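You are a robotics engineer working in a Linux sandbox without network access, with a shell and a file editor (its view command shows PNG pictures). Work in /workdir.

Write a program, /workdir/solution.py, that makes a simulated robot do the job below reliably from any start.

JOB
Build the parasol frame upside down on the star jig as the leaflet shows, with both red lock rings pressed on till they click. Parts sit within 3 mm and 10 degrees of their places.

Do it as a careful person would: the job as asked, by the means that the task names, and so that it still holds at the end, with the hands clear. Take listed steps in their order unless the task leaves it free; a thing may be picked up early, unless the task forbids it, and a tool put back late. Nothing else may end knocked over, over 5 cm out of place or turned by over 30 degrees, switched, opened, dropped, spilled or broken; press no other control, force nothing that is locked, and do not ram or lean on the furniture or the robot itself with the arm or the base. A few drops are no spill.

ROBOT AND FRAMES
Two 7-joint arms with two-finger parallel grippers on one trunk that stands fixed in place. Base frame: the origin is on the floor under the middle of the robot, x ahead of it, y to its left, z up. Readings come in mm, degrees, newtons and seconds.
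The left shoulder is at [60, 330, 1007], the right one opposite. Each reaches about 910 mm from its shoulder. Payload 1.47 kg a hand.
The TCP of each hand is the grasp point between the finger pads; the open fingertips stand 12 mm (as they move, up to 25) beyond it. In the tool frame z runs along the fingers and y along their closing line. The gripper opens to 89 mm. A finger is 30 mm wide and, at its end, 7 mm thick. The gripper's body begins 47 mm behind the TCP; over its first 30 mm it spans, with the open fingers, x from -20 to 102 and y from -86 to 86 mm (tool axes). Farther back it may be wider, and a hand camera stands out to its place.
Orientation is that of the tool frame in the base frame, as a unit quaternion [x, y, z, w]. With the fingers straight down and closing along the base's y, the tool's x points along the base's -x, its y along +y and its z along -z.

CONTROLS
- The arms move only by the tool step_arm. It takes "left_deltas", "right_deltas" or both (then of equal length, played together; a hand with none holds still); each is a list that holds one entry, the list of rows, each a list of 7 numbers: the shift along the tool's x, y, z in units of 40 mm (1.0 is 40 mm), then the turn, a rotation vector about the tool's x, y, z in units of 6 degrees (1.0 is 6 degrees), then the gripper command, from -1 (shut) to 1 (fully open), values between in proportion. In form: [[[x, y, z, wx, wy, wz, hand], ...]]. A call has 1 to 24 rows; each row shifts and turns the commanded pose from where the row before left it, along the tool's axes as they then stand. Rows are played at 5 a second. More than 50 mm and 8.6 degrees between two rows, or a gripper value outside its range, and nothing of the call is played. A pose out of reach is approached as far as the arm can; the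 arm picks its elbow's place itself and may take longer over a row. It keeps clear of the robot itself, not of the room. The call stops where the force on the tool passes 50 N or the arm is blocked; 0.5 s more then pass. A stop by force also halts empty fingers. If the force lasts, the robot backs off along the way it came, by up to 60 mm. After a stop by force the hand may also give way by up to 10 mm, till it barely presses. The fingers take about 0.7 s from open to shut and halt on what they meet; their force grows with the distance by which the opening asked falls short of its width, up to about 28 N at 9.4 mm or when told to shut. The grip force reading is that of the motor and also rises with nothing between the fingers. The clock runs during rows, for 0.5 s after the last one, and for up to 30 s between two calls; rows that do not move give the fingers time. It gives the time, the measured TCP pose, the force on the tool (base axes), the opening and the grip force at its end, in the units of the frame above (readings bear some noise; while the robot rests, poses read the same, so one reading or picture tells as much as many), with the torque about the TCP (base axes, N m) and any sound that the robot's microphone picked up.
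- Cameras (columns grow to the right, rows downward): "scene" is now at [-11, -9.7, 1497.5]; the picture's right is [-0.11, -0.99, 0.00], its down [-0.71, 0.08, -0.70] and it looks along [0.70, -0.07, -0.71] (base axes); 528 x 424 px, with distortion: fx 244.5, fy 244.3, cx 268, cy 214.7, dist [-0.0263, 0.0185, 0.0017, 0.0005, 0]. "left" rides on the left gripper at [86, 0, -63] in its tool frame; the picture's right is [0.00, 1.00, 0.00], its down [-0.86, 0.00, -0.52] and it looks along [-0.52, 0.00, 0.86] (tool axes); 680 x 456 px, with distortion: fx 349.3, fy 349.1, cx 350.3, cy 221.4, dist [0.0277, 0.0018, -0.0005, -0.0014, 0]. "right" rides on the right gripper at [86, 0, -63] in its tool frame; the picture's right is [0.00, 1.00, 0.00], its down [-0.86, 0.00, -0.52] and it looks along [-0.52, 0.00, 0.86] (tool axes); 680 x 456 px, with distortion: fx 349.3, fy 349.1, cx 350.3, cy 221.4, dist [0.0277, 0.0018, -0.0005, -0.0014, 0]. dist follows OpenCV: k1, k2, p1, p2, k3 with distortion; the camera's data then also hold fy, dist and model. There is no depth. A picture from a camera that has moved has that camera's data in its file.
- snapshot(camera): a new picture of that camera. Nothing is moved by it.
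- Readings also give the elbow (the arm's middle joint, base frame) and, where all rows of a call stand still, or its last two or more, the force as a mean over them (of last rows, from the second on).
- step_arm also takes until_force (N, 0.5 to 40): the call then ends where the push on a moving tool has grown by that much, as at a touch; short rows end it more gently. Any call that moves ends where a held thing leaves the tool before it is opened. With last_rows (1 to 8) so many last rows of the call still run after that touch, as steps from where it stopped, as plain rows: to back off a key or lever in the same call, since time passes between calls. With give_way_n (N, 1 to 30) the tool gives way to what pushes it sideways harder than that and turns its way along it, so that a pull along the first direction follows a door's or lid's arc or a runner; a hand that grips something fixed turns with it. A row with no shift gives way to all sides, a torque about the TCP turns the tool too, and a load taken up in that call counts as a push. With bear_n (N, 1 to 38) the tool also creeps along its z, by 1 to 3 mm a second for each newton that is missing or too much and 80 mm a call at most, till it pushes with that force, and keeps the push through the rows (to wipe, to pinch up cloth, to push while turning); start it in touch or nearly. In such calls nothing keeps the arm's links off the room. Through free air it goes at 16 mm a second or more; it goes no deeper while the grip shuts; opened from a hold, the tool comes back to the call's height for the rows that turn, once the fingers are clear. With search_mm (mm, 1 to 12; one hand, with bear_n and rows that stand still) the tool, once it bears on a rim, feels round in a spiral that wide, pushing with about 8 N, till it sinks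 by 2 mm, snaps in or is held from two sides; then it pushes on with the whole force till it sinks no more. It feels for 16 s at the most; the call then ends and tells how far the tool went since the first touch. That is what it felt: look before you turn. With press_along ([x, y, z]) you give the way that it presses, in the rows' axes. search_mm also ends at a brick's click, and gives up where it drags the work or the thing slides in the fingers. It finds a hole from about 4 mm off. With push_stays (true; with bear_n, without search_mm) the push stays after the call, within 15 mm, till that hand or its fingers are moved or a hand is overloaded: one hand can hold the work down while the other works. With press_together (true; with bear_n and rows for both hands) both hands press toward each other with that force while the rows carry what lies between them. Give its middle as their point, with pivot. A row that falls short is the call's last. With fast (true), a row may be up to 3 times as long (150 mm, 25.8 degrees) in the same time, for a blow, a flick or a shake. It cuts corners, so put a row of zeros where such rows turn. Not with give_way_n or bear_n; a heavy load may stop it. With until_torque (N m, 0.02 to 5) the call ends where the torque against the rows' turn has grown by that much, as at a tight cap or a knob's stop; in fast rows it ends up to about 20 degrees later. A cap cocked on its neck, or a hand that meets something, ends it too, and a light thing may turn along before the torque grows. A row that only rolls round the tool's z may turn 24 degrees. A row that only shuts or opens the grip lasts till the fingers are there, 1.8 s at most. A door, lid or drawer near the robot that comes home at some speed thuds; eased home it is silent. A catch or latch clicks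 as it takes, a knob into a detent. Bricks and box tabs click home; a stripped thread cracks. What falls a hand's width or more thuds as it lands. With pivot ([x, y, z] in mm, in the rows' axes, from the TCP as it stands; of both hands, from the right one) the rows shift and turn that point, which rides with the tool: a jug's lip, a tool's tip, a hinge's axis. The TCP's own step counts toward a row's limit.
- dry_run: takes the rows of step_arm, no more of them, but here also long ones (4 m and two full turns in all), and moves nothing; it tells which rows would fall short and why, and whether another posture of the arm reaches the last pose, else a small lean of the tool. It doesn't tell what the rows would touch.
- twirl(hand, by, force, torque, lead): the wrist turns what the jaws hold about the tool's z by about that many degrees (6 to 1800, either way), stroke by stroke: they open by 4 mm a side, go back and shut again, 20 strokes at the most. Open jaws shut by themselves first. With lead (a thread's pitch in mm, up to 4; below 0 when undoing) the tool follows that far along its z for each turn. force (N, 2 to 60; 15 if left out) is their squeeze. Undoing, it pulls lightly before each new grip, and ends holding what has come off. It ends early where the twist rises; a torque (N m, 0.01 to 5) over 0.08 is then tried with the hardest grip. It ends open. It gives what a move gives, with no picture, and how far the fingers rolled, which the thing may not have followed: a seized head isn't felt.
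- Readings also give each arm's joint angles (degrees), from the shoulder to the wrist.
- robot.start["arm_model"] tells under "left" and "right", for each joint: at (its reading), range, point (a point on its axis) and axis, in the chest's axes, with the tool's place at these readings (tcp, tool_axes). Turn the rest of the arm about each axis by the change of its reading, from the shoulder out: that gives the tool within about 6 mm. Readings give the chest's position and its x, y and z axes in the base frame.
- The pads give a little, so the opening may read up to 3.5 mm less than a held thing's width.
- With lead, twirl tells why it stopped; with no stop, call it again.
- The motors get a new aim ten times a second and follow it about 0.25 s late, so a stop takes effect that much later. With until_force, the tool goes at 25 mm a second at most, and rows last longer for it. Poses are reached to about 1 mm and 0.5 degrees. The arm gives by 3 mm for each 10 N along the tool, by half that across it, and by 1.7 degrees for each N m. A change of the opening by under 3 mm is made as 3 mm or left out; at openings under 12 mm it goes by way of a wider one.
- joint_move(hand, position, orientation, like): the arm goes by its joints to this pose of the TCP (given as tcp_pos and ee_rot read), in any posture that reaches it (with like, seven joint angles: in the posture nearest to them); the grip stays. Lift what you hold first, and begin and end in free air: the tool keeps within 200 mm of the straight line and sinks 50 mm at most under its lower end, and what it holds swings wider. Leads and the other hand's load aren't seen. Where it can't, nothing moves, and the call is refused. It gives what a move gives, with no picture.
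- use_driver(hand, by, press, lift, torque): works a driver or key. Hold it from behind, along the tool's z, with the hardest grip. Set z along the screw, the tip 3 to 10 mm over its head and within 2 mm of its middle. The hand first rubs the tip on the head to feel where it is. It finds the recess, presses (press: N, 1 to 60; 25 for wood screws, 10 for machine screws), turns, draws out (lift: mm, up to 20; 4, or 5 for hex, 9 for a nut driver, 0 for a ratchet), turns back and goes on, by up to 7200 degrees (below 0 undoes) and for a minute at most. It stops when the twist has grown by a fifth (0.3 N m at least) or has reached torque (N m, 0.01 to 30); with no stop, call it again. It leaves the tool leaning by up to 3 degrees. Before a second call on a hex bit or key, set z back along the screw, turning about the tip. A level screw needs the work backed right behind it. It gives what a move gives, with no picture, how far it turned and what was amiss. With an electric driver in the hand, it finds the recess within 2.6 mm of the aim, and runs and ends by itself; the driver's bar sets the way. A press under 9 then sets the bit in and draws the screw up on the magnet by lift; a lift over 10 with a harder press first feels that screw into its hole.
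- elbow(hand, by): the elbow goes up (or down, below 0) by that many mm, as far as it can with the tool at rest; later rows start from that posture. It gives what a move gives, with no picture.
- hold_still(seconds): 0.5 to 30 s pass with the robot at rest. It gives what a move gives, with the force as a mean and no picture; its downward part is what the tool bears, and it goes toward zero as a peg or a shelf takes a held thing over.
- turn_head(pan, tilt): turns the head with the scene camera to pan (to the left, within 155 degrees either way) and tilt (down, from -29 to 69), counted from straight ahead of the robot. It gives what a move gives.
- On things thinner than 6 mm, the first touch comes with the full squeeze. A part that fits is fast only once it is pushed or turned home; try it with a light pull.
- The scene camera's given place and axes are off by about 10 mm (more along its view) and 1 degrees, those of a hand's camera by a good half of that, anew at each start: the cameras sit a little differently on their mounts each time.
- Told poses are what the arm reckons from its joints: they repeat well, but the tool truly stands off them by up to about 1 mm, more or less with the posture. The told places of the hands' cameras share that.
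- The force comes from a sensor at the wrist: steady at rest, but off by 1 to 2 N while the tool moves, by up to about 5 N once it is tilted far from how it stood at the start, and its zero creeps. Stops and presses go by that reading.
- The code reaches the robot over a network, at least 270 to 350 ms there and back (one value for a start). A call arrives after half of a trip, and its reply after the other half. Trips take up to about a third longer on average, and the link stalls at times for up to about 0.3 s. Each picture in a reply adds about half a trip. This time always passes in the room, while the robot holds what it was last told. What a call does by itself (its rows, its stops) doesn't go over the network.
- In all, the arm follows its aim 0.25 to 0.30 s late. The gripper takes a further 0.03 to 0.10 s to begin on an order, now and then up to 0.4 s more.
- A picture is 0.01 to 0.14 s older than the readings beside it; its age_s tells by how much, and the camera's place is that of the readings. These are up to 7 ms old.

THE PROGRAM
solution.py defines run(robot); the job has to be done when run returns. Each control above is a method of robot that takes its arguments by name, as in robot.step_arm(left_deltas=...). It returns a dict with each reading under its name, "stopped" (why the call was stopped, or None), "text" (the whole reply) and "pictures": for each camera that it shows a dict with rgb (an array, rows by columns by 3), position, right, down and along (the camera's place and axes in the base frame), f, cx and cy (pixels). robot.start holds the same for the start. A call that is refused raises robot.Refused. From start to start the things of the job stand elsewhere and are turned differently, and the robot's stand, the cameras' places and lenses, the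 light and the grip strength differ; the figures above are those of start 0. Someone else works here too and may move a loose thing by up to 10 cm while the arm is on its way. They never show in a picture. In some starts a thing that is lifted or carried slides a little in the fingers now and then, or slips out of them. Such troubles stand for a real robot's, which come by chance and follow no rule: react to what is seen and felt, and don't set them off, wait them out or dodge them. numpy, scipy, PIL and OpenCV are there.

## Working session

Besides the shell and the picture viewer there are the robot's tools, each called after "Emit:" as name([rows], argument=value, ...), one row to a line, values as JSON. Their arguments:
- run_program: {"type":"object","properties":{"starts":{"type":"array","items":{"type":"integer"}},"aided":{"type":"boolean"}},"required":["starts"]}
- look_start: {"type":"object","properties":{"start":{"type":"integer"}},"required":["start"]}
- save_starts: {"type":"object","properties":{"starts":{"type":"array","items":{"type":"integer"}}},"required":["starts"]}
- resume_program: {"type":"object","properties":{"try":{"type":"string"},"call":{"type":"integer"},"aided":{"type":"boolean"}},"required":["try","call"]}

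Start 0 reads:
clock: 0.0
left_tcp_pos: [445.9, 672.8, 1014.9]
left_ee_rot: [0.0, 1.0, 0.0, 0.0]
left_ft_force: [0.0, 0.0, 0.0]
left_torque: [0.0, 0.0, 0.0]
left_width: 88.8
left_finger_force: 0.0
left_joint angles: [-29.4, 7.7, -13.0, 100.0, 1.8, 72.5, 137.1]
left_elbow: [131.9, 384.9, 1291.0]
right_tcp_pos: [367.2, -137.0, 1123.6]
right_ee_rot: [0.0, 1.0, 0.0, 0.001]
right_ft_force: [0.0, 0.0, 0.0]
right_torque: [0.0, 0.0, 0.0]
right_width: 88.8
right_finger_force: 0.0
right_joint angles: [57.8, -23.0, -19.5, 112.2, -7.5, 89.5, -140.3]
right_elbow: [37.9, -397.0, 1296.0]
chest position: [0.0, 0.1, 1007.0]
chest axes: [[1.0, 0.0004, 0.0], [-0.0004, 1.0, 0.0], [0.0, 0.0, 1.0]]
head pan, tilt: [-6.1, 45.6]
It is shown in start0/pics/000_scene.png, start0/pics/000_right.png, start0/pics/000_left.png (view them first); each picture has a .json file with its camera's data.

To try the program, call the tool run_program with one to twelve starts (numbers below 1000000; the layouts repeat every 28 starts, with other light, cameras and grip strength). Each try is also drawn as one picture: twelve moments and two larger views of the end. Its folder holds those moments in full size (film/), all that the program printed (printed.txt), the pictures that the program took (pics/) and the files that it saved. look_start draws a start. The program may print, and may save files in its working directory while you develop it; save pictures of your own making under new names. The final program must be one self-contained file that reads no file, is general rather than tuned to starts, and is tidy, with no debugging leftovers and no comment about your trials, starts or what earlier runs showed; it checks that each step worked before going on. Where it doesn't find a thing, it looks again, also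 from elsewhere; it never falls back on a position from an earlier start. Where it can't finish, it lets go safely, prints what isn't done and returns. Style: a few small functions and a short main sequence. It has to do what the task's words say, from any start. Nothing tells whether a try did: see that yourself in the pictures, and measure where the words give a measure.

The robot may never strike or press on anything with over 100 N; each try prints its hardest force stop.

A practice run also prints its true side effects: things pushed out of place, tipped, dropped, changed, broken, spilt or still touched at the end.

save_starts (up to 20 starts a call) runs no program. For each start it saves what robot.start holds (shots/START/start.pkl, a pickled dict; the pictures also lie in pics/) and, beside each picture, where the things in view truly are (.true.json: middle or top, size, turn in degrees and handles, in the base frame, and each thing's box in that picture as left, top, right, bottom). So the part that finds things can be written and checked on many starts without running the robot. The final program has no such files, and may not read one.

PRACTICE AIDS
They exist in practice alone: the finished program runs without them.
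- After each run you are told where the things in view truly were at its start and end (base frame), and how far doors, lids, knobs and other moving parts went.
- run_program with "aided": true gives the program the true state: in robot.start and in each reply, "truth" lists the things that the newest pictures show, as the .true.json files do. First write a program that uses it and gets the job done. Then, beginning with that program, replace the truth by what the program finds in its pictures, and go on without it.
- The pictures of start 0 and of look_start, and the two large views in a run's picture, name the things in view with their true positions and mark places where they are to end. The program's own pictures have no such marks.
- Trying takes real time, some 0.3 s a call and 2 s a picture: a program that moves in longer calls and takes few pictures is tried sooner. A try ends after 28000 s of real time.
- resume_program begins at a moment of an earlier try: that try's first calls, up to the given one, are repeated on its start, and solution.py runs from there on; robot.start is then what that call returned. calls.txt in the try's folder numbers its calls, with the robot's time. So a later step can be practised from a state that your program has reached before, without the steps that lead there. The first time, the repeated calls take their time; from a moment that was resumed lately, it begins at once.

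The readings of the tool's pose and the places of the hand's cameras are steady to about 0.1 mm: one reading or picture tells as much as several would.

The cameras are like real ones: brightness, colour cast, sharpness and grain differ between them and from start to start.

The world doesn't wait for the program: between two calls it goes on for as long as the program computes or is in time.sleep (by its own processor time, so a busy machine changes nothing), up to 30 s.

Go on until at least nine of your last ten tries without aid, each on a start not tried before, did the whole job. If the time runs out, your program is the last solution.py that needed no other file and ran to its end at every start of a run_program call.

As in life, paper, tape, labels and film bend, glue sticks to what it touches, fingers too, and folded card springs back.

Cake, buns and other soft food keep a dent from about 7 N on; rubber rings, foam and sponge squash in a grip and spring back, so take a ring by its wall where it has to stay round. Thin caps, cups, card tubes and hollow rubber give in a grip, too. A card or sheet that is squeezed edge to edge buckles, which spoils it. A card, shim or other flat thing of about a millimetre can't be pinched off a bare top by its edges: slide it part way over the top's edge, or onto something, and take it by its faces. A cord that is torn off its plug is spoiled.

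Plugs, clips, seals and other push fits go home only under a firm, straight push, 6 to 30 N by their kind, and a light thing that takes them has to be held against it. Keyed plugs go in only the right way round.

```bash
cd /workdir; ls -laR . | head -60; cat start0/pics/*.json
```

```text
.:
total 16
drwxr-xr-x  4 agent agent 4096 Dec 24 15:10 .
drwxr-xr-x 22 root  root  4096 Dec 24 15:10 ..
drwxr-xr-x  2 agent agent 4096 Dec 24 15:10 pics
drwxr-xr-x  3 agent agent 4096 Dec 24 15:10 start0

./pics:
total 8
drwxr-xr-x 2 agent agent 4096 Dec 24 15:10 .
drwxr-xr-x 4 agent agent 4096 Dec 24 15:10 ..

./start0:
total 12
drwxr-xr-x 3 agent agent 4096 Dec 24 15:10 .
drwxr-xr-x 4 agent agent 4096 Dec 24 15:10 ..
drwxr-xr-x 2 agent agent 4096 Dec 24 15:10 pics

./start0/pics:
total 1148
drwxr-xr-x 2 agent agent   4096 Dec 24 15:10 .
drwxr-xr-x 3 agent agent   4096 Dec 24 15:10 ..
-rw-r--r-- 1 agent agent    267 Jan  1  1970 000_left.json
-rw-r--r-- 1 agent agent 420035 Jan  1  1970 000_left.png
-rw-r--r-- 1 agent agent    271 Jan  1  1970 000_right.json
-rw-r--r-- 1 agent agent 446776 Jan  1  1970 000_right.png
-rw-r--r-- 1 agent agent    274 Jan  1  1970 000_scene.json
-rw-r--r-- 1 agent agent 279482 Jan  1  1970 000_scene.png
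{"position": [359.3, 673.0, 1078.1], "right": [-0.0008, 1.0, 0.0], "down": [0.855, 0.0006, 0.5186], "along": [0.5186, 0.0003, -0.855], "f": 349.3, "cx": 350.3, "cy": 221.4, "fy": 349.1, "dist": [0.0277, 0.0018, -0.0005, -0.0014, 0], "model": "radial", "age_s": 0.051}{"position": [280.7, -137.2, 1186.8], "right": [-0.0012, 1.0, 0.0005], "down": [0.8542, 0.0007, 0.5199], "along": [0.5199, 0.001, -0.8542], "f": 349.3, "cx": 350.3, "cy": 221.4, "fy": 349.1, "dist": [0.0277, 0.0018, -0.0005, -0.0014, 0], "model": "radial", "age_s": 0.02}{"position": [-11.0, -9.7, 1497.5], "right": [-0.1063, -0.9943, 0.0], "down": [-0.7099, 0.0759, -0.7002], "along": [0.6963, -0.0744, -0.7139], "f": 244.5, "cx": 268.0, "cy": 214.7, "fy": 244.3, "dist": [-0.0263, 0.0185, 0.0017, 0.0005, 0], "model": "radial", "age_s": 0.029}
```

View /workdir/start0/pics/000_scene.png

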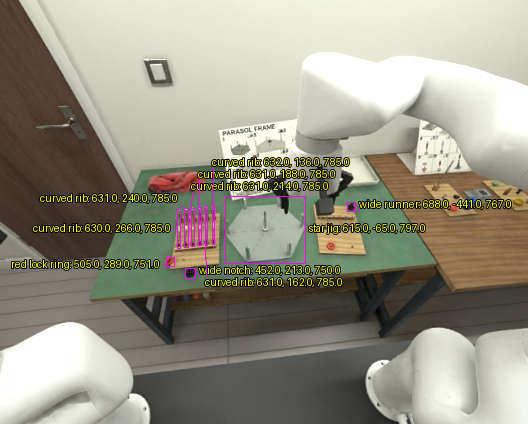

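View /workdir/start0/pics/000_right.png

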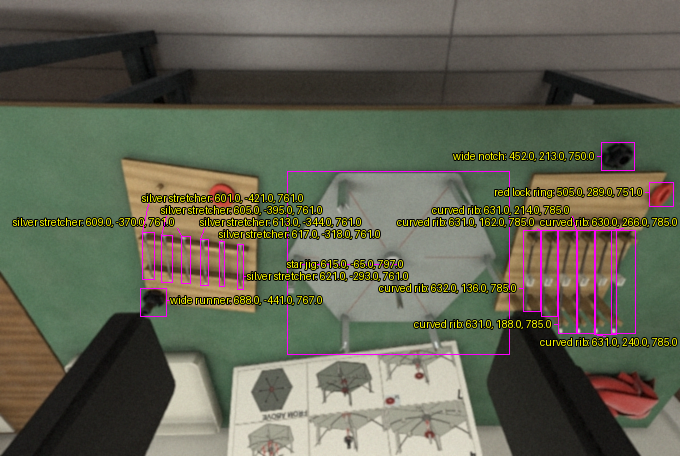

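View /workdir/start0/pics/000_left.png

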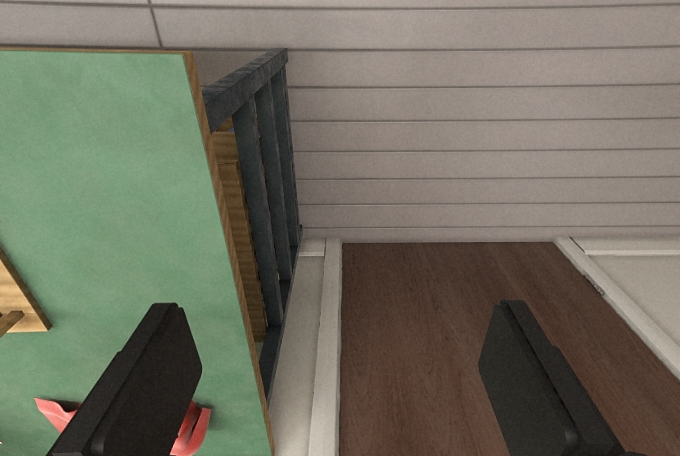

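Emit:
save_starts(starts=[0,1,2,3,4,5,6,7,8,9,10,11,12,13])

```text
shots/0: start.pkl, pics/000_scene.true.json, pics/000_right.true.json, pics/000_left.true.json
shots/1: start.pkl, pics/000_scene.true.json, pics/000_right.true.json, pics/000_left.true.json
shots/2: start.pkl, pics/000_scene.true.json, pics/000_right.true.json, pics/000_left.true.json
shots/3: start.pkl, pics/000_scene.true.json, pics/000_right.true.json, pics/000_left.true.json
shots/4: start.pkl, pics/000_scene.true.json, pics/000_right.true.json, pics/000_left.true.json
shots/5: start.pkl, pics/000_scene.true.json, pics/000_right.true.json, pics/000_left.true.json
shots/6: start.pkl, pics/000_scene.true.json, pics/000_right.true.json, pics/000_left.true.json
shots/7: start.pkl, pics/000_scene.true.json, pics/000_right.true.json, pics/000_left.true.json
shots/8: start.pkl, pics/000_scene.true.json, pics/000_right.true.json, pics/000_left.true.json
shots/9: start.pkl, pics/000_scene.true.json, pics/000_right.true.json, pics/000_left.true.json
shots/10: start.pkl, pics/000_scene.true.json, pics/000_right.true.json, pics/000_left.true.json
shots/11: start.pkl, pics/000_scene.true.json, pics/000_right.true.json, pics/000_left.true.json
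shots/12: start.pkl, pics/000_scene.true.json, pics/000_right.true.json, pics/000_left.true.json
shots/13: start.pkl, pics/000_scene.true.json, pics/000_right.true.json, pics/000_left.true.json
```

Emit:
look_start(start=1)

```text
clock: 0.0
left_tcp_pos: [435.4, 155.0, 1062.3]
left_ee_rot: [0.001, 1.0, 0.001, -0.001]
left_ft_force: [0.0, 0.0, 0.0]
left_torque: [0.0, 0.0, 0.0]
left_width: 88.9
left_finger_force: 0.1
left_joint angles: [48.8, -13.6, -21.0, 114.5, -4.9, 78.4, -150.7]
left_elbow: [59.9, 357.9, 1303.0]
right_tcp_pos: [369.2, -129.7, 1106.0]
right_ee_rot: [-0.001, 1.0, 0.0, 0.0]
right_ft_force: [0.0, 0.0, 0.0]
right_torque: [0.0, 0.0, 0.0]
right_width: 88.9
right_finger_force: 0.0
right_joint angles: [56.5, -22.1, -18.5, 114.6, -6.9, 86.5, -140.3]
right_elbow: [38.8, -393.1, 1297.0]
chest position: [-0.2, 0.1, 1006.9]
chest axes: [[1.0, 0.0, 0.0], [0.0, 1.0, 0.0], [0.0, 0.0, 1.0]]
head pan, tilt: [-4.4, 50.0]
pictures: runs/002_start1/pics/000_scene.png, runs/002_start1/pics/000_right.png, runs/002_start1/pics/000_left.png
```

```bash
cd /workdir; ls -R shots/0 runs; for f in shots/0/pics/*.true.json; do echo $f; cat $f; echo; done; python3 -c "
import pickle
d=pickle.load(open('shots/0/start.pkl','rb'))
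for k,v in d.items():
    if k!='pictures': print(k,v)
print({k:list(v.keys()) for k,v in d['pictures'].items()})
"; nproc; free -g; python3 -c "import cv2, scipy, numpy; print(cv2.__version__, scipy.__version__, numpy.__version__)"; pip list 2>/dev/null
```

```text
runs:
002_start1

runs/002_start1:
pics

runs/002_start1/pics:
000_left.json
000_left.png
000_right.json
000_right.png
000_scene.json
000_scene.png

shots/0:
pics
start.pkl

shots/0/pics:
000_left.json
000_left.png
000_left.true.json
000_right.json
000_right.png
000_right.true.json
000_scene.json
000_scene.png
000_scene.true.json
shots/0/pics/000_left.true.json
{"time_s": 0.0, "things": [{"name": "star jig", "centre": [615.0, -65.0, 797.0], "size": [320.0, 281.0, 114.0], "yaw": -90.0, "tilt": 0, "foot_top_z": [740.0, 854.0]}, {"name": "wide notch", "centre": [452.0, 213.0, 750.0], "size": [33.0, 33.0, 20.0], "yaw": 8.0, "tilt": 0, "foot_top_z": [740.0, 760.0]}, {"name": "wide runner", "centre": [688.0, -441.0, 767.0], "size": [33.0, 33.0, 36.0], "yaw": 123.0, "tilt": 0, "foot_top_z": [749.0, 785.0]}, {"name": "curved rib", "centre": [630.0, 266.0, 785.0], "size": [153.0, 8.0, 54.0], "yaw": 1.0, "tilt": 0, "foot_top_z": [758.0, 812.0]}, {"name": "silver stretcher", "centre": [621.0, -293.0, 761.0], "size": [86.0, 7.0, 4.0], "yaw": -9.0, "tilt": 0, "foot_top_z": [759.0, 763.0]}, {"name": "curved rib", "centre": [631.0, 240.0, 785.0], "size": [153.0, 8.0, 54.0], "yaw": 1.0, "tilt": 0, "foot_top_z": [758.0, 812.0]}, {"name": "silver stretcher", "centre": [617.0, -318.0, 761.0], "size": [86.0, 7.0, 4.0], "yaw": -9.0, "tilt": 0, "foot_top_z": [759.0, 763.0]}, {"name": "curved rib", "centre": [631.0, 214.0, 785.0], "size": [153.0, 8.0, 54.0], "yaw": 1.0, "tilt": 0, "foot_top_z": [758.0, 812.0]}, {"name": "silver stretcher",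 "centre": [613.0, -344.0, 761.0], "size": [86.0, 7.0, 4.0], "yaw": -9.0, "tilt": 0, "foot_top_z": [759.0, 763.0]}, {"name": "curved rib", "centre": [631.0, 188.0, 785.0], "size": [153.0, 8.0, 54.0], "yaw": 1.0, "tilt": 0, "foot_top_z": [758.0, 812.0]}, {"name": "silver stretcher", "centre": [609.0, -370.0, 761.0], "size": [86.0, 7.0, 4.0], "yaw": -9.0, "tilt": 0, "foot_top_z": [759.0, 763.0]}, {"name": "curved rib", "centre": [631.0, 162.0, 785.0], "size": [153.0, 8.0, 54.0], "yaw": 1.0, "tilt": 0, "foot_top_z": [758.0, 812.0]}, {"name": "silver stretcher", "centre": [605.0, -395.0, 761.0], "size": [86.0, 7.0, 4.0], "yaw": -9.0, "tilt": 0, "foot_top_z": [759.0, 763.0]}, {"name": "curved rib", "centre": [632.0, 136.0, 785.0], "size": [153.0, 8.0, 54.0], "yaw": 1.0, "tilt": 0, "foot_top_z": [758.0, 812.0]}, {"name": "silver stretcher", "centre": [601.0, -421.0, 761.0], "size": [86.0, 7.0, 4.0], "yaw": -9.0, "tilt": 0, "foot_top_z": [759.0, 763.0]}, {"name": "red lock ring", "centre": [505.0, 289.0, 751.0], "size": [33.0, 33.0, 8.0], "yaw": 98.0, "tilt": 28, "foot_top_z": [739.0, 763.0]}]}
shots/0/pics/000_right.true.json
{"time_s": 0.0, "things": [{"name": "star jig", "centre": [615.0, -65.0, 797.0], "size": [320.0, 281.0, 114.0], "yaw": -90.0, "tilt": 0, "foot_top_z": [740.0, 854.0], "box": [287, 171, 509, 354]}, {"name": "wide notch", "centre": [452.0, 213.0, 750.0], "size": [33.0, 33.0, 20.0], "yaw": 8.0, "tilt": 0, "foot_top_z": [740.0, 760.0], "box": [601, 142, 634, 170]}, {"name": "wide runner", "centre": [688.0, -441.0, 767.0], "size": [33.0, 33.0, 36.0], "yaw": 123.0, "tilt": 0, "foot_top_z": [749.0, 785.0], "box": [140, 288, 166, 316]}, {"name": "curved rib", "centre": [630.0, 266.0, 785.0], "size": [153.0, 8.0, 54.0], "yaw": 1.0, "tilt": 0, "foot_top_z": [758.0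, 812.0], "box": [611, 230, 635, 333]}, {"name": "silver stretcher", "centre": [621.0, -293.0, 761.0], "size": [86.0, 7.0, 4.0], "yaw": -9.0, "tilt": 0, "foot_top_z": [759.0, 763.0], "box": [237, 244, 243, 289]}, {"name": "curved rib", "centre": [631.0, 240.0, 785.0], "size": [153.0, 8.0, 54.0], "yaw": 1.0, "tilt": 0, "foot_top_z": [758.0, 812.0], "box": [594, 230, 616, 334]}, {"name": "silver stretcher", "centre": [617.0, -318.0, 761.0], "size": [86.0, 7.0, 4.0], "yaw": -9.0, "tilt": 0, "foot_top_z": [759.0, 763.0], "box": [219, 241, 224, 286]}, {"name": "curved rib", "centre": [631.0, 214.0, 785.0], "size": [153.0, 8.0, 54.0], "yaw": 1.0, "tilt": 0, "foot_top_z": [758.0, 812.0], "box": [576, 230, 595, 333]}, {"name": "silver stretcher", "centre": [613.0, -344.0, 761.0], "size": [86.0, 7.0, 4.0], "yaw": -9.0, "tilt": 0, "foot_top_z": [759.0, 763.0], "box": [200, 239, 208, 285]}, {"name": "curved rib", "centre": [631.0, 188.0, 785.0], "size": [153.0, 8.0, 54.0], "yaw": 1.0, "tilt": 0, "foot_top_z": [758.0, 812.0], "box": [558, 230, 577, 333]}, {"name": "silver stretcher", "centre": [609.0, -370.0, 761.0], "size": [86.0, 7.0, 4.0], "yaw": -9.0, "tilt": 0, "foot_top_z": [759.0, 763.0], "box": [181, 236, 190, 283]}, {"name": "curved rib", "centre": [631.0, 162.0, 785.0], "size": [153.0, 8.0, 54.0], "yaw": 1.0, "tilt": 0, "foot_top_z": [758.0, 812.0], "box": [541, 230, 557, 316]}, {"name": "silver stretcher", "centre": [605.0, -395.0, 761.0], "size": [86.0, 7.0, 4.0], "yaw": -9.0, "tilt": 0, "foot_top_z": [759.0, 763.0], "box": [161, 235, 172, 282]}, {"name": "curved rib", "centre": [632.0, 136.0, 785.0], "size": [153.0, 8.0, 54.0], "yaw": 1.0, "tilt": 0, "foot_top_z": [758.0, 812.0], "box": [523, 230, 540, 311]}, {"name": "silver stretcher", "centre": [601.0, -421.0, 761.0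], "size": [86.0, 7.0, 4.0], "yaw": -9.0, "tilt": 0, "foot_top_z": [759.0, 763.0], "box": [142, 232, 154, 279]}, {"name": "red lock ring", "centre": [505.0, 289.0, 751.0], "size": [33.0, 33.0, 8.0], "yaw": 98.0, "tilt": 28, "foot_top_z": [739.0, 763.0], "box": [649, 182, 673, 206]}]}
shots/0/pics/000_scene.true.json
{"time_s": 0.0, "things": [{"name": "star jig", "centre": [615.0, -65.0, 797.0], "size": [320.0, 281.0, 114.0], "yaw": -90.0, "tilt": 0, "foot_top_z": [740.0, 854.0], "box": [225, 196, 305, 263]}, {"name": "wide notch", "centre": [452.0, 213.0, 750.0], "size": [33.0, 33.0, 20.0], "yaw": 8.0, "tilt": 0, "foot_top_z": [740.0, 760.0], "box": [185, 268, 195, 278]}, {"name": "wide runner", "centre": [688.0, -441.0, 767.0], "size": [33.0, 33.0, 36.0], "yaw": 123.0, "tilt": 0, "foot_top_z": [749.0, 785.0], "box": [347, 202, 355, 211]}, {"name": "curved rib", "centre": [630.0, 266.0, 785.0], "size": [153.0, 8.0, 54.0], "yaw": 1.0, "tilt": 0, "foot_top_z": [758.0, 812.0], "box": [177, 209, 180, 248]}, {"name": "silver stretcher", "centre": [621.0, -293.0, 761.0], "size": [86.0, 7.0, 4.0], "yaw": -9.0, "tilt": 0, "foot_top_z": [759.0, 763.0]}, {"name": "curved rib", "centre": [631.0, 240.0, 785.0], "size": [153.0, 8.0, 54.0], "yaw": 1.0, "tilt": 0, "foot_top_z": [758.0, 812.0], "box": [184, 208, 188, 247]}, {"name": "silver stretcher", "centre": [617.0, -318.0, 761.0], "size": [86.0, 7.0, 4.0], "yaw": -9.0, "tilt": 0, "foot_top_z": [759.0, 763.0]}, {"name": "curved rib", "centre": [631.0, 214.0, 785.0], "size": [153.0, 8.0, 54.0], "yaw": 1.0, "tilt": 0, "foot_top_z": [758.0, 812.0], "box": [191, 208, 194, 246]}, {"name": "silver stretcher", "centre": [613.0, -344.0, 761.0], "size": [86.0, 7.0, 4.0], "yaw": -9.0, "tilt": 0, "foot_top_z": [759.0, 763.0]}, {"name": "curved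 rib", "centre": [631.0, 188.0, 785.0], "size": [153.0, 8.0, 54.0], "yaw": 1.0, "tilt": 0, "foot_top_z": [758.0, 812.0], "box": [198, 207, 201, 245]}, {"name": "silver stretcher", "centre": [609.0, -370.0, 761.0], "size": [86.0, 7.0, 4.0], "yaw": -9.0, "tilt": 0, "foot_top_z": [759.0, 763.0]}, {"name": "curved rib", "centre": [631.0, 162.0, 785.0], "size": [153.0, 8.0, 54.0], "yaw": 1.0, "tilt": 0, "foot_top_z": [758.0, 812.0], "box": [205, 206, 207, 245]}, {"name": "silver stretcher", "centre": [605.0, -395.0, 761.0], "size": [86.0, 7.0, 4.0], "yaw": -9.0, "tilt": 0, "foot_top_z": [759.0, 763.0]}, {"name": "curved rib", "centre": [632.0, 136.0, 785.0], "size": [153.0, 8.0, 54.0], "yaw": 1.0, "tilt": 0, "foot_top_z": [758.0, 812.0], "box": [212, 206, 214, 244]}, {"name": "silver stretcher", "centre": [601.0, -421.0, 761.0], "size": [86.0, 7.0, 4.0], "yaw": -9.0, "tilt": 0, "foot_top_z": [759.0, 763.0]}, {"name": "red lock ring", "centre": [505.0, 289.0, 751.0], "size": [33.0, 33.0, 8.0], "yaw": 98.0, "tilt": 28, "foot_top_z": [739.0, 763.0], "box": [166, 257, 174, 266]}]}
stopped None
text clock: 0.0
left_tcp_pos: [445.9, 672.8, 1014.9]
left_ee_rot: [0.0, 1.0, 0.0, 0.0]
left_ft_force: [0.0, 0.0, 0.0]
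left_torque: [0.0, 0.0, 0.0]
left_width: 88.8
left_finger_force: 0.0
left_joint angles: [-29.4, 7.7, -13.0, 100.0, 1.8, 72.5, 137.1]
left_elbow: [131.9, 384.9, 1291.0]
right_tcp_pos: [367.2, -137.0, 1123.6]
right_ee_rot: [0.0, 1.0, 0.0, 0.001]
right_ft_force: [0.0, 0.0, 0.0]
right_torque: [0.0, 0.0, 0.0]
right_width: 88.8
right_finger_force: 0.0
right_joint angles: [57.8, -23.0, -19.5, 112.2, -7.5, 89.5, -140.3]
right_elbow: [37.9, -397.0, 1296.0]
chest position: [0.0, 0.1, 1007.0]
chest axes: [[1.0, 0.0004, 0.0], [-0.0004, 1.0, 0.0], [0.0, 0.0, 1.0]]
head pan, tilt: [-6.1, 45.6]
clock 0.0
left_tcp_pos [445.9, 672.8, 1014.9]
left_ee_rot [0.0, 1.0, 0.0, 0.0]
left_ft_force [0.0, 0.0, 0.0]
left_torque [0.0, 0.0, 0.0]
left_width 88.8
left_finger_force 0.0
left_joint angles [-29.4, 7.7, -13.0, 100.0, 1.8, 72.5, 137.1]
left_elbow [131.9, 384.9, 1291.0]
right_tcp_pos [367.2, -137.0, 1123.6]
right_ee_rot [0.0, 1.0, 0.0, 0.001]
right_ft_force [0.0, 0.0, 0.0]
right_torque [0.0, 0.0, 0.0]
right_width 88.8
right_finger_force 0.0
right_joint angles [57.8, -23.0, -19.5, 112.2, -7.5, 89.5, -140.3]
right_elbow [37.9, -397.0, 1296.0]
chest position [0.0, 0.1, 1007.0]
chest axes [[1.0, 0.0004, 0.0], [-0.0004, 1.0, 0.0], [0.0, 0.0, 1.0]]
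head pan, tilt [-6.1, 45.6]
arm_model {'left': {'at': [-29.43, 7.68, -13.04, 100.0, 1.81, 72.54, 137.09], 'range': [[-175.0, 175.0], [-116.0, 118.0], [-175.0, 175.0], [-3.0, 181.0], [-175.0, 175.0], [-95.0, 178.0], [-175.0, 175.0]], 'point': [[60.0, 330.0, 0.0], [60.0, 330.0, 0.0], [94.1, 349.2, 290.4], [132.4, 384.5, 283.5], [390.4, 620.9, 254.5], [390.4, 620.9, 254.5], [446.1, 672.6, 157.5]], 'axis': [[0.0, 0.0, -1.0], [-0.4914, 0.8709, 0.0], [-0.1164, -0.0657, -0.991], [-0.6735, 0.7386, 0.0302], [-0.6987, -0.6493, 0.3004], [-0.6808, 0.7325, 0.0], [0.0002, 0.0002, 1.0]], 'slides': [False, False, False, False, False, False, False], 'tcp': [446.0, 672.6, 7.7], 'tool_axes': [[-1.0, 0.0001, 0.0002], [0.0001, 1.0, -0.0002], [-0.0002, -0.0002, -1.0]]}, 'right': {'at': [57.8, -22.95, -19.55, 112.22, -7.54, 89.47, -140.26], 'range': [[-175.0, 175.0], [-116.0, 118.0], [-175.0, 175.0], [-3.0, 181.0], [-175.0, 175.0], [-95.0, 178.0], [-175.0, 175.0]], 'point': [[60.0, -330.0, 0.0], [60.0, -330.0, 0.0], [-0.9, -426.7, 269.8], [38.3, -397.5, 289.1], [308.5, -185.9, 363.2], [308.5, -185.9, 363.2], [367.1, -137.2, 266.3]], 'axis': [[0.0, 0.0, 1.0], [-0.8462, 0.5329, 0.0], [-0.2078, -0.33, 0.9208], [-0.6332, 0.7629, 0.1305], [0.7688, 0.6395, -0.0081], [-0.6395, 0.7688, -0.0006], [0.0014, 0.0003, -1.0]], 'slides': [False, False, False, False, False, False, False], 'tcp': [367.3, -137.2, 116.5], 'tool_axes': [[-1.0, -0.0003, -0.0014], [-0.0003, 1.0, 0.0003], [0.0014, 0.0003, -1.0]]}}
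{'scene': ['position', 'right', 'down', 'along', 'f', 'cx', 'cy', 'fy', 'dist', 'model', 'age_s', 'rgb'], 'right': ['position', 'right', 'down', 'along', 'f', 'cx', 'cy', 'fy', 'dist', 'model', 'age_s', 'rgb'], 'left': ['position', 'right', 'down', 'along', 'f', 'cx', 'cy', 'fy', 'dist', 'model', 'age_s', 'rgb']}
2
               total        used        free      shared  buff/cache   available
Mem:               3           0           3           0           0           3
Swap:              0           0           0
4.12.0 1.16.1 2.3.5
```

View /workdir/runs/002_start1/pics/000_scene.png

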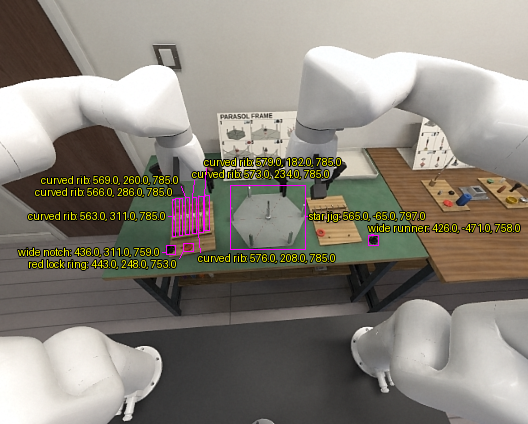

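View /workdir/runs/002_start1/pics/000_left.png

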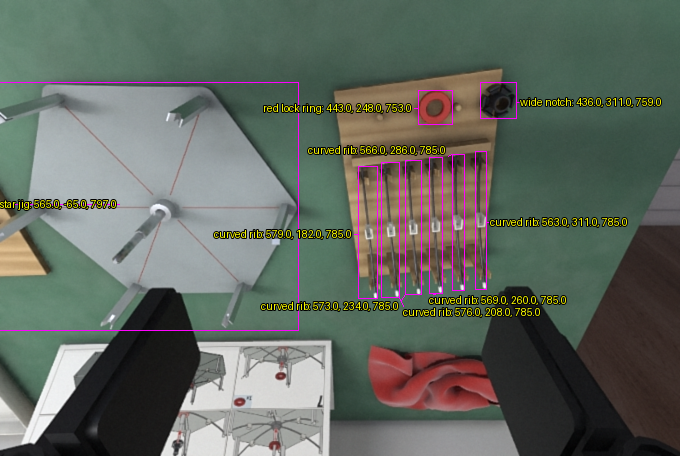

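```bash
cd /workdir; cat > summ.py <<'E'
import json,sys,glob,pickle
for s in range(28):
    try: t=json.load(open(f'shots/{s}/pics/000_scene.true.json'))
    except: continue
    d=pickle.load(open(f'shots/{s}/start.pkl','rb'))
    print('==',s,d['left_tcp_pos'],d['right_tcp_pos'],d['head pan, tilt'], d['chest position'])
    th={}
    for cam in ('scene','left','right'):
        for x in json.load(open(f'shots/{s}/pics/000_{cam}.true.json'))['things']:
            th[(x['name'],tuple(x['centre']))]=x
    seen={}
    for k,x in th.items():
        seen[x['name']]=seen.get(x['name'],0)+1
        if x['name'].endswith(('rib','stretcher')) and seen[x['name']] not in (1,6): continue
        print('  ',x['name'],x['centre'],x['size'],x['yaw'],x['tilt'],x['foot_top_z'], {k:v for k,v in x.items() if k not in ('name','centre','size','yaw','tilt','foot_top_z','box')} or '')
E
python3 summ.py
```

```text
== 0 [445.9, 672.8, 1014.9] [367.2, -137.0, 1123.6] [-6.1, 45.6] [0.0, 0.1, 1007.0]
   star jig [615.0, -65.0, 797.0] [320.0, 281.0, 114.0] -90.0 0 [740.0, 854.0] 
   wide notch [452.0, 213.0, 750.0] [33.0, 33.0, 20.0] 8.0 0 [740.0, 760.0] 
   wide runner [688.0, -441.0, 767.0] [33.0, 33.0, 36.0] 123.0 0 [749.0, 785.0] 
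   curved rib [630.0, 266.0, 785.0] [153.0, 8.0, 54.0] 1.0 0 [758.0, 812.0] 
   silver stretcher [621.0, -293.0, 761.0] [86.0, 7.0, 4.0] -9.0 0 [759.0, 763.0] 
   curved rib [632.0, 136.0, 785.0] [153.0, 8.0, 54.0] 1.0 0 [758.0, 812.0] 
   silver stretcher [601.0, -421.0, 761.0] [86.0, 7.0, 4.0] -9.0 0 [759.0, 763.0] 
   red lock ring [505.0, 289.0, 751.0] [33.0, 33.0, 8.0] 98.0 28 [739.0, 763.0] 
== 1 [435.4, 155.0, 1062.3] [369.2, -129.7, 1106.0] [-4.4, 50.0] [-0.2, 0.1, 1006.9]
   star jig [565.0, -65.0, 797.0] [320.0, 281.0, 114.0] -90.0 0 [740.0, 854.0] 
   wide notch [436.0, 311.0, 759.0] [33.0, 33.0, 20.0] 59.0 0 [749.0, 769.0] 
   wide runner [426.0, -471.0, 758.0] [33.0, 33.0, 36.0] 50.0 0 [740.0, 776.0] 
   curved rib [563.0, 311.0, 785.0] [153.0, 8.0, 54.0] 7.0 0 [758.0, 812.0] 
   silver stretcher [562.0, -269.0, 761.0] [86.0, 7.0, 4.0] 2.0 0 [759.0, 763.0] 
   curved rib [579.0, 182.0, 785.0] [153.0, 8.0, 54.0] 7.0 0 [758.0, 812.0] 
   silver stretcher [566.0, -399.0, 761.0] [86.0, 7.0, 4.0] 2.0 0 [759.0, 763.0] 
   red lock ring [443.0, 248.0, 753.0] [33.0, 33.0, 8.0] 73.0 0 [749.0, 757.0] 
== 2 [319.6, 634.9, 1116.1] [476.3, -635.7, 1040.3] [-0.7, 46.1] [0.1, -0.0, 1007.0]
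   star jig [665.0, 35.0, 797.0] [320.0, 281.0, 114.0] -90.0 0 [740.0, 854.0] 
   wide notch [541.0, 420.0, 752.0] [33.0, 33.0, 20.0] 38.0 17 [736.0, 769.0] 
   wide runner [489.0, -316.0, 758.0] [33.0, 33.0, 36.0] 72.0 0 [740.0, 776.0] 
   curved rib [671.0, 380.0, 785.0] [153.0, 8.0, 54.0] -2.0 0 [758.0, 812.0] 
   silver stretcher [726.0, -193.0, 761.0] [86.0, 7.0, 4.0] 9.0 0 [759.0, 763.0] 
   curved rib [667.0, 250.0, 785.0] [153.0, 8.0, 54.0] -2.0 0 [758.0, 812.0] 
   silver stretcher [745.0, -322.0, 761.0] [86.0, 7.0, 4.0] 9.0 0 [759.0, 763.0] 
   red lock ring [528.0, 307.0, 753.0] [33.0, 33.0, 8.0] 149.0 0 [749.0, 757.0] 
== 3 [377.5, 103.7, 1078.0] [383.3, -258.6, 1110.4] [-8.0, 50.7] [0.0, 0.1, 1006.8]
   star jig [565.0, -115.0, 797.0] [320.0, 281.0, 114.0] -90.0 0 [740.0, 854.0] 
   wide notch [449.0, 206.0, 759.0] [33.0, 33.0, 20.0] -90.0 0 [749.0, 769.0] 
   wide runner [438.0, -409.0, 767.0] [33.0, 33.0, 36.0] -128.0 0 [749.0, 785.0] 
   curved rib [574.0, 232.0, 785.0] [153.0, 8.0, 54.0] 0.0 0 [758.0, 812.0] 
   silver stretcher [567.0, -365.0, 761.0] [86.0, 7.0, 4.0] -19.0 0 [759.0, 763.0] 
   curved rib [575.0, 102.0, 785.0] [153.0, 8.0, 54.0] 0.0 0 [758.0, 812.0] 
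   silver stretcher [525.0, -488.0, 761.0] [86.0, 7.0, 4.0] -19.0 0 [759.0, 763.0] 
   red lock ring [565.0, 210.0, 753.0] [33.0, 33.0, 8.0] -113.0 0 [749.0, 757.0] 
== 4 [460.3, 200.9, 1079.5] [422.6, -189.1, 1052.5] [-5.2, 54.4] [0.1, 0.1, 1007.2]
   star jig [515.0, -65.0, 797.0] [320.0, 281.0, 114.0] -90.0 0 [740.0, 854.0] 
   wide notch [351.0, 175.0, 750.0] [33.0, 33.0, 20.0] -161.0 0 [740.0, 760.0] 
   wide runner [339.0, -421.0, 758.0] [33.0, 33.0, 36.0] -64.0 0 [740.0, 776.0] 
   curved rib [525.0, 290.0, 785.0] [153.0, 8.0, 54.0] 0.0 0 [758.0, 812.0] 
   silver stretcher [571.0, -322.0, 761.0] [86.0, 7.0, 4.0] -16.0 0 [759.0, 763.0] 
   curved rib [525.0, 160.0, 785.0] [153.0, 8.0, 54.0] 0.0 0 [758.0, 812.0] 
   silver stretcher [537.0, -447.0, 761.0] [86.0, 7.0, 4.0] -16.0 0 [759.0, 763.0] 
   red lock ring [524.0, 174.0, 753.0] [33.0, 33.0, 8.0] 110.0 0 [749.0, 757.0] 
== 5 [325.0, 217.8, 1143.0] [386.1, -63.6, 1129.4] [2.5, 56.4] [0.1, 0.2, 1006.9]
   star jig [446.0, 35.0, 797.0] [320.0, 281.0, 114.0] 98.0 0 [740.0, 854.0] 
   wide notch [353.0, 271.0, 750.0] [33.0, 33.0, 20.0] 86.0 0 [740.0, 760.0] 
   wide runner [344.0, -254.0, 758.0] [33.0, 33.0, 36.0] -98.0 0 [740.0, 776.0] 
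   curved rib [529.0, 396.0, 785.0] [153.0, 8.0, 54.0] 1.0 0 [758.0, 812.0] 
   silver stretcher [529.0, -204.0, 761.0] [86.0, 7.0, 4.0] 2.0 0 [759.0, 763.0] 
   curved rib [532.0, 266.0, 785.0] [153.0, 8.0, 54.0] 1.0 0 [758.0, 812.0] 
   silver stretcher [534.0, -334.0, 761.0] [86.0, 7.0, 4.0] 2.0 0 [759.0, 763.0] 
   red lock ring [381.0, 382.0, 753.0] [33.0, 33.0, 8.0] -177.0 0 [749.0, 757.0] 
== 6 [396.1, 237.9, 1111.1] [374.9, -113.1, 1064.8] [-1.2, 54.6] [0.1, -0.0, 1006.9]
   star jig [515.0, -15.0, 797.0] [320.0, 281.0, 114.0] -90.0 0 [740.0, 854.0] 
   wide notch [351.0, 327.0, 752.0] [33.0, 33.0, 20.0] 131.0 17 [736.0, 769.0] 
   wide runner [610.0, -281.0, 762.0] [33.0, 33.0, 36.0] 48.0 33 [735.0, 790.0] 
   curved rib [526.0, 357.0, 785.0] [153.0, 8.0, 54.0] -5.0 0 [758.0, 812.0] 
   silver stretcher [496.0, -232.0, 761.0] [86.0, 7.0, 4.0] -6.0 0 [759.0, 763.0] 
   curved rib [514.0, 227.0, 785.0] [153.0, 8.0, 54.0] -5.0 0 [758.0, 812.0] 
   silver stretcher [483.0, -361.0, 761.0] [86.0, 7.0, 4.0] -6.0 0 [759.0, 763.0] 
   red lock ring [392.0, 264.0, 753.0] [33.0, 33.0, 8.0] -95.0 0 [749.0, 757.0] 
== 7 [439.2, 145.7, 1036.4] [349.8, -176.1, 1134.4] [-1.5, 40.3] [-0.1, 0.1, 1007.1]
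   star jig [615.0, -65.0, 797.0] [320.0, 281.0, 114.0] -90.0 0 [740.0, 854.0] 
   wide notch [451.0, 327.0, 750.0] [33.0, 33.0, 20.0] -169.0 0 [740.0, 760.0] 
   wide runner [534.0, -463.0, 758.0] [33.0, 33.0, 36.0] 72.0 0 [740.0, 776.0] 
   curved rib [622.0, 269.0, 785.0] [153.0, 8.0, 54.0] -3.0 0 [758.0, 812.0] 
   silver stretcher [633.0, -272.0, 761.0] [86.0, 7.0, 4.0] 2.0 0 [759.0, 763.0] 
   curved rib [615.0, 139.0, 785.0] [153.0, 8.0, 54.0] -3.0 0 [758.0, 812.0] 
   silver stretcher [638.0, -402.0, 761.0] [86.0, 7.0, 4.0] 2.0 0 [759.0, 763.0] 
   red lock ring [626.0, 252.0, 753.0] [33.0, 33.0, 8.0] -141.0 0 [749.0, 757.0] 
== 8 [343.9, 186.5, 1144.5] [353.7, -167.8, 1143.4] [-5.6, 60.0] [0.2, -0.1, 1006.9]
   star jig [515.0, -15.0, 797.0] [320.0, 281.0, 114.0] -90.0 0 [740.0, 854.0] 
   wide notch [392.0, 377.0, 752.0] [33.0, 33.0, 20.0] 88.0 17 [738.0, 767.0] 
   wide runner [430.0, -404.0, 763.0] [33.0, 33.0, 36.0] 150.0 36 [734.0, 791.0] 
   curved rib [525.0, 340.0, 785.0] [153.0, 8.0, 54.0] 0.0 0 [758.0, 812.0] 
   silver stretcher [531.0, -233.0, 761.0] [86.0, 7.0, 4.0] 5.0 0 [759.0, 763.0] 
   curved rib [525.0, 210.0, 785.0] [153.0, 8.0, 54.0] 0.0 0 [758.0, 812.0] 
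   silver stretcher [542.0, -363.0, 761.0] [86.0, 7.0, 4.0] 5.0 0 [759.0, 763.0] 
   red lock ring [351.0, 200.0, 744.0] [33.0, 33.0, 8.0] 72.0 0 [740.0, 748.0] 
== 9 [452.9, 665.1, 1087.4] [340.5, -615.9, 1106.5] [-11.8, 40.2] [-0.2, -0.0, 1007.0]
   star jig [665.0, -65.0, 797.0] [320.0, 281.0, 114.0] -90.0 0 [740.0, 854.0] 
   wide notch [550.0, 265.0, 759.0] [33.0, 33.0, 20.0] -90.0 0 [749.0, 769.0] 
   wide runner [514.0, -334.0, 758.0] [33.0, 33.0, 36.0] -171.0 0 [740.0, 776.0] 
   curved rib [675.0, 290.0, 785.0] [153.0, 8.0, 54.0] 0.0 0 [758.0, 812.0] 
   silver stretcher [718.0, -305.0, 761.0] [86.0, 7.0, 4.0] -10.0 0 [759.0, 763.0] 
   curved rib [675.0, 160.0, 785.0] [153.0, 8.0, 54.0] 0.0 0 [758.0, 812.0] 
   red lock ring [501.0, 163.0, 744.0] [33.0, 33.0, 8.0] 12.0 0 [740.0, 748.0] 
   red lock ring [602.0, -311.0, 753.0] [33.0, 33.0, 8.0] -100.0 0 [749.0, 757.0] 
== 10 [429.0, 174.5, 1053.4] [348.1, -608.5, 1096.6] [1.3, 49.4] [-0.0, 0.1, 1007.1]
   star jig [665.0, -65.0, 797.0] [320.0, 281.0, 114.0] -90.0 0 [740.0, 854.0] 
   wide notch [511.0, 302.0, 755.0] [33.0, 33.0, 20.0] -163.0 29 [735.0, 775.0] 
   wide runner [494.0, -334.0, 758.0] [33.0, 33.0, 36.0] 31.0 0 [740.0, 776.0] 
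   curved rib [670.0, 278.0, 785.0] [153.0, 8.0, 54.0] 0.0 0 [758.0, 812.0] 
   silver stretcher [713.0, -294.0, 761.0] [86.0, 7.0, 4.0] 1.0 0 [759.0, 763.0] 
   curved rib [669.0, 148.0, 785.0] [153.0, 8.0, 54.0] 0.0 0 [758.0, 812.0] 
   red lock ring [671.0, 273.0, 753.0] [33.0, 33.0, 8.0] 146.0 0 [749.0, 757.0] 
   red lock ring [600.0, -321.0, 753.0] [33.0, 33.0, 8.0] -89.0 0 [749.0, 757.0] 
== 11 [422.0, 190.1, 1084.5] [357.5, -159.4, 1119.1] [0.5, 50.3] [-0.1, -0.1, 1007.0]
   star jig [577.0, -9.0, 797.0] [320.0, 281.0, 114.0] -172.0 0 [740.0, 854.0] 
   wide notch [463.0, 373.0, 752.0] [33.0, 33.0, 20.0] 58.0 17 [737.0, 768.0] 
   wide runner [435.0, -373.0, 758.0] [33.0, 33.0, 36.0] -43.0 0 [740.0, 776.0] 
   curved rib [625.0, 340.0, 785.0] [153.0, 8.0, 54.0] 0.0 0 [758.0, 812.0] 
   silver stretcher [631.0, -224.0, 761.0] [86.0, 7.0, 4.0] -2.0 0 [759.0, 763.0] 
   curved rib [625.0, 210.0, 785.0] [153.0, 8.0, 54.0] 0.0 0 [758.0, 812.0] 
   silver stretcher [626.0, -354.0, 761.0] [86.0, 7.0, 4.0] -2.0 0 [759.0, 763.0] 
   red lock ring [632.0, 225.0, 753.0] [33.0, 33.0, 8.0] -18.0 0 [749.0, 757.0] 
== 12 [347.4, 181.5, 1108.0] [384.7, -72.5, 1058.1] [-2.5, 51.1] [0.1, 0.1, 1007.0]
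   star jig [565.0, 35.0, 797.0] [320.0, 281.0, 114.0] -90.0 0 [740.0, 854.0] 
   wide notch [402.0, 360.0, 750.0] [33.0, 33.0, 20.0] -37.0 0 [740.0, 760.0] 
   wide runner [407.0, -345.0, 762.0] [33.0, 33.0, 36.0] -113.0 35 [736.0, 789.0] 
   curved rib [575.0, 390.0, 785.0] [153.0, 8.0, 54.0] 0.0 0 [758.0, 812.0] 
   silver stretcher [584.0, -225.0, 761.0] [86.0, 7.0, 4.0] -13.0 0 [759.0, 763.0] 
   curved rib [575.0, 260.0, 785.0] [153.0, 8.0, 54.0] 0.0 0 [758.0, 812.0] 
   silver stretcher [556.0, -351.0, 761.0] [86.0, 7.0, 4.0] -13.0 0 [759.0, 763.0] 
   red lock ring [450.0, 285.0, 753.0] [33.0, 33.0, 8.0] -90.0 0 [749.0, 757.0] 
== 13 [354.4, 166.3, 1121.3] [363.4, -146.9, 1089.8] [-5.4, 58.0] [-0.1, 0.1, 1006.9]
   star jig [415.0, -15.0, 797.0] [320.0, 281.0, 114.0] -90.0 0 [740.0, 854.0] 
   wide notch [298.0, 235.0, 759.0] [33.0, 33.0, 20.0] -101.0 0 [749.0, 769.0] 
   wide runner [482.0, -406.0, 767.0] [33.0, 33.0, 36.0] -148.0 0 [749.0, 785.0] 
   curved rib [423.0, 322.0, 785.0] [153.0, 8.0, 54.0] 2.0 0 [758.0, 812.0] 
   silver stretcher [400.0, -286.0, 761.0] [86.0, 7.0, 4.0] -9.0 0 [759.0, 763.0] 
   curved rib [427.0, 192.0, 785.0] [153.0, 8.0, 54.0] 2.0 0 [758.0, 812.0] 
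   silver stretcher [380.0, -414.0, 761.0] [86.0, 7.0, 4.0] -9.0 0 [759.0, 763.0] 
   red lock ring [414.0, 222.0, 753.0] [33.0, 33.0, 8.0] -165.0 0 [749.0, 757.0] 
```

Emit:
save_starts(starts=[14,15,16,17,18,19,20,21,22,23,24,25,26,27])

```text
shots/14: start.pkl, pics/000_scene.true.json, pics/000_right.true.json, pics/000_left.true.json
shots/15: start.pkl, pics/000_scene.true.json, pics/000_right.true.json, pics/000_left.true.json
shots/16: start.pkl, pics/000_scene.true.json, pics/000_right.true.json, pics/000_left.true.json
shots/17: start.pkl, pics/000_scene.true.json, pics/000_right.true.json, pics/000_left.true.json
shots/18: start.pkl, pics/000_scene.true.json, pics/000_right.true.json, pics/000_left.true.json
shots/19: start.pkl, pics/000_scene.true.json, pics/000_right.true.json, pics/000_left.true.json
shots/20: start.pkl, pics/000_scene.true.json, pics/000_right.true.json, pics/000_left.true.json
shots/21: start.pkl, pics/000_scene.true.json, pics/000_right.true.json, pics/000_left.true.json
shots/22: start.pkl, pics/000_scene.true.json, pics/000_right.true.json, pics/000_left.true.json
shots/23: start.pkl, pics/000_scene.true.json, pics/000_right.true.json, pics/000_left.true.json
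shots/24: start.pkl, pics/000_scene.true.json, pics/000_right.true.json, pics/000_left.true.json
shots/25: start.pkl, pics/000_scene.true.json, pics/000_right.true.json, pics/000_left.true.json
shots/26: start.pkl, pics/000_scene.true.json, pics/000_right.true.json, pics/000_left.true.json
shots/27: start.pkl, pics/000_scene.true.json, pics/000_right.true.json, pics/000_left.true.json
```

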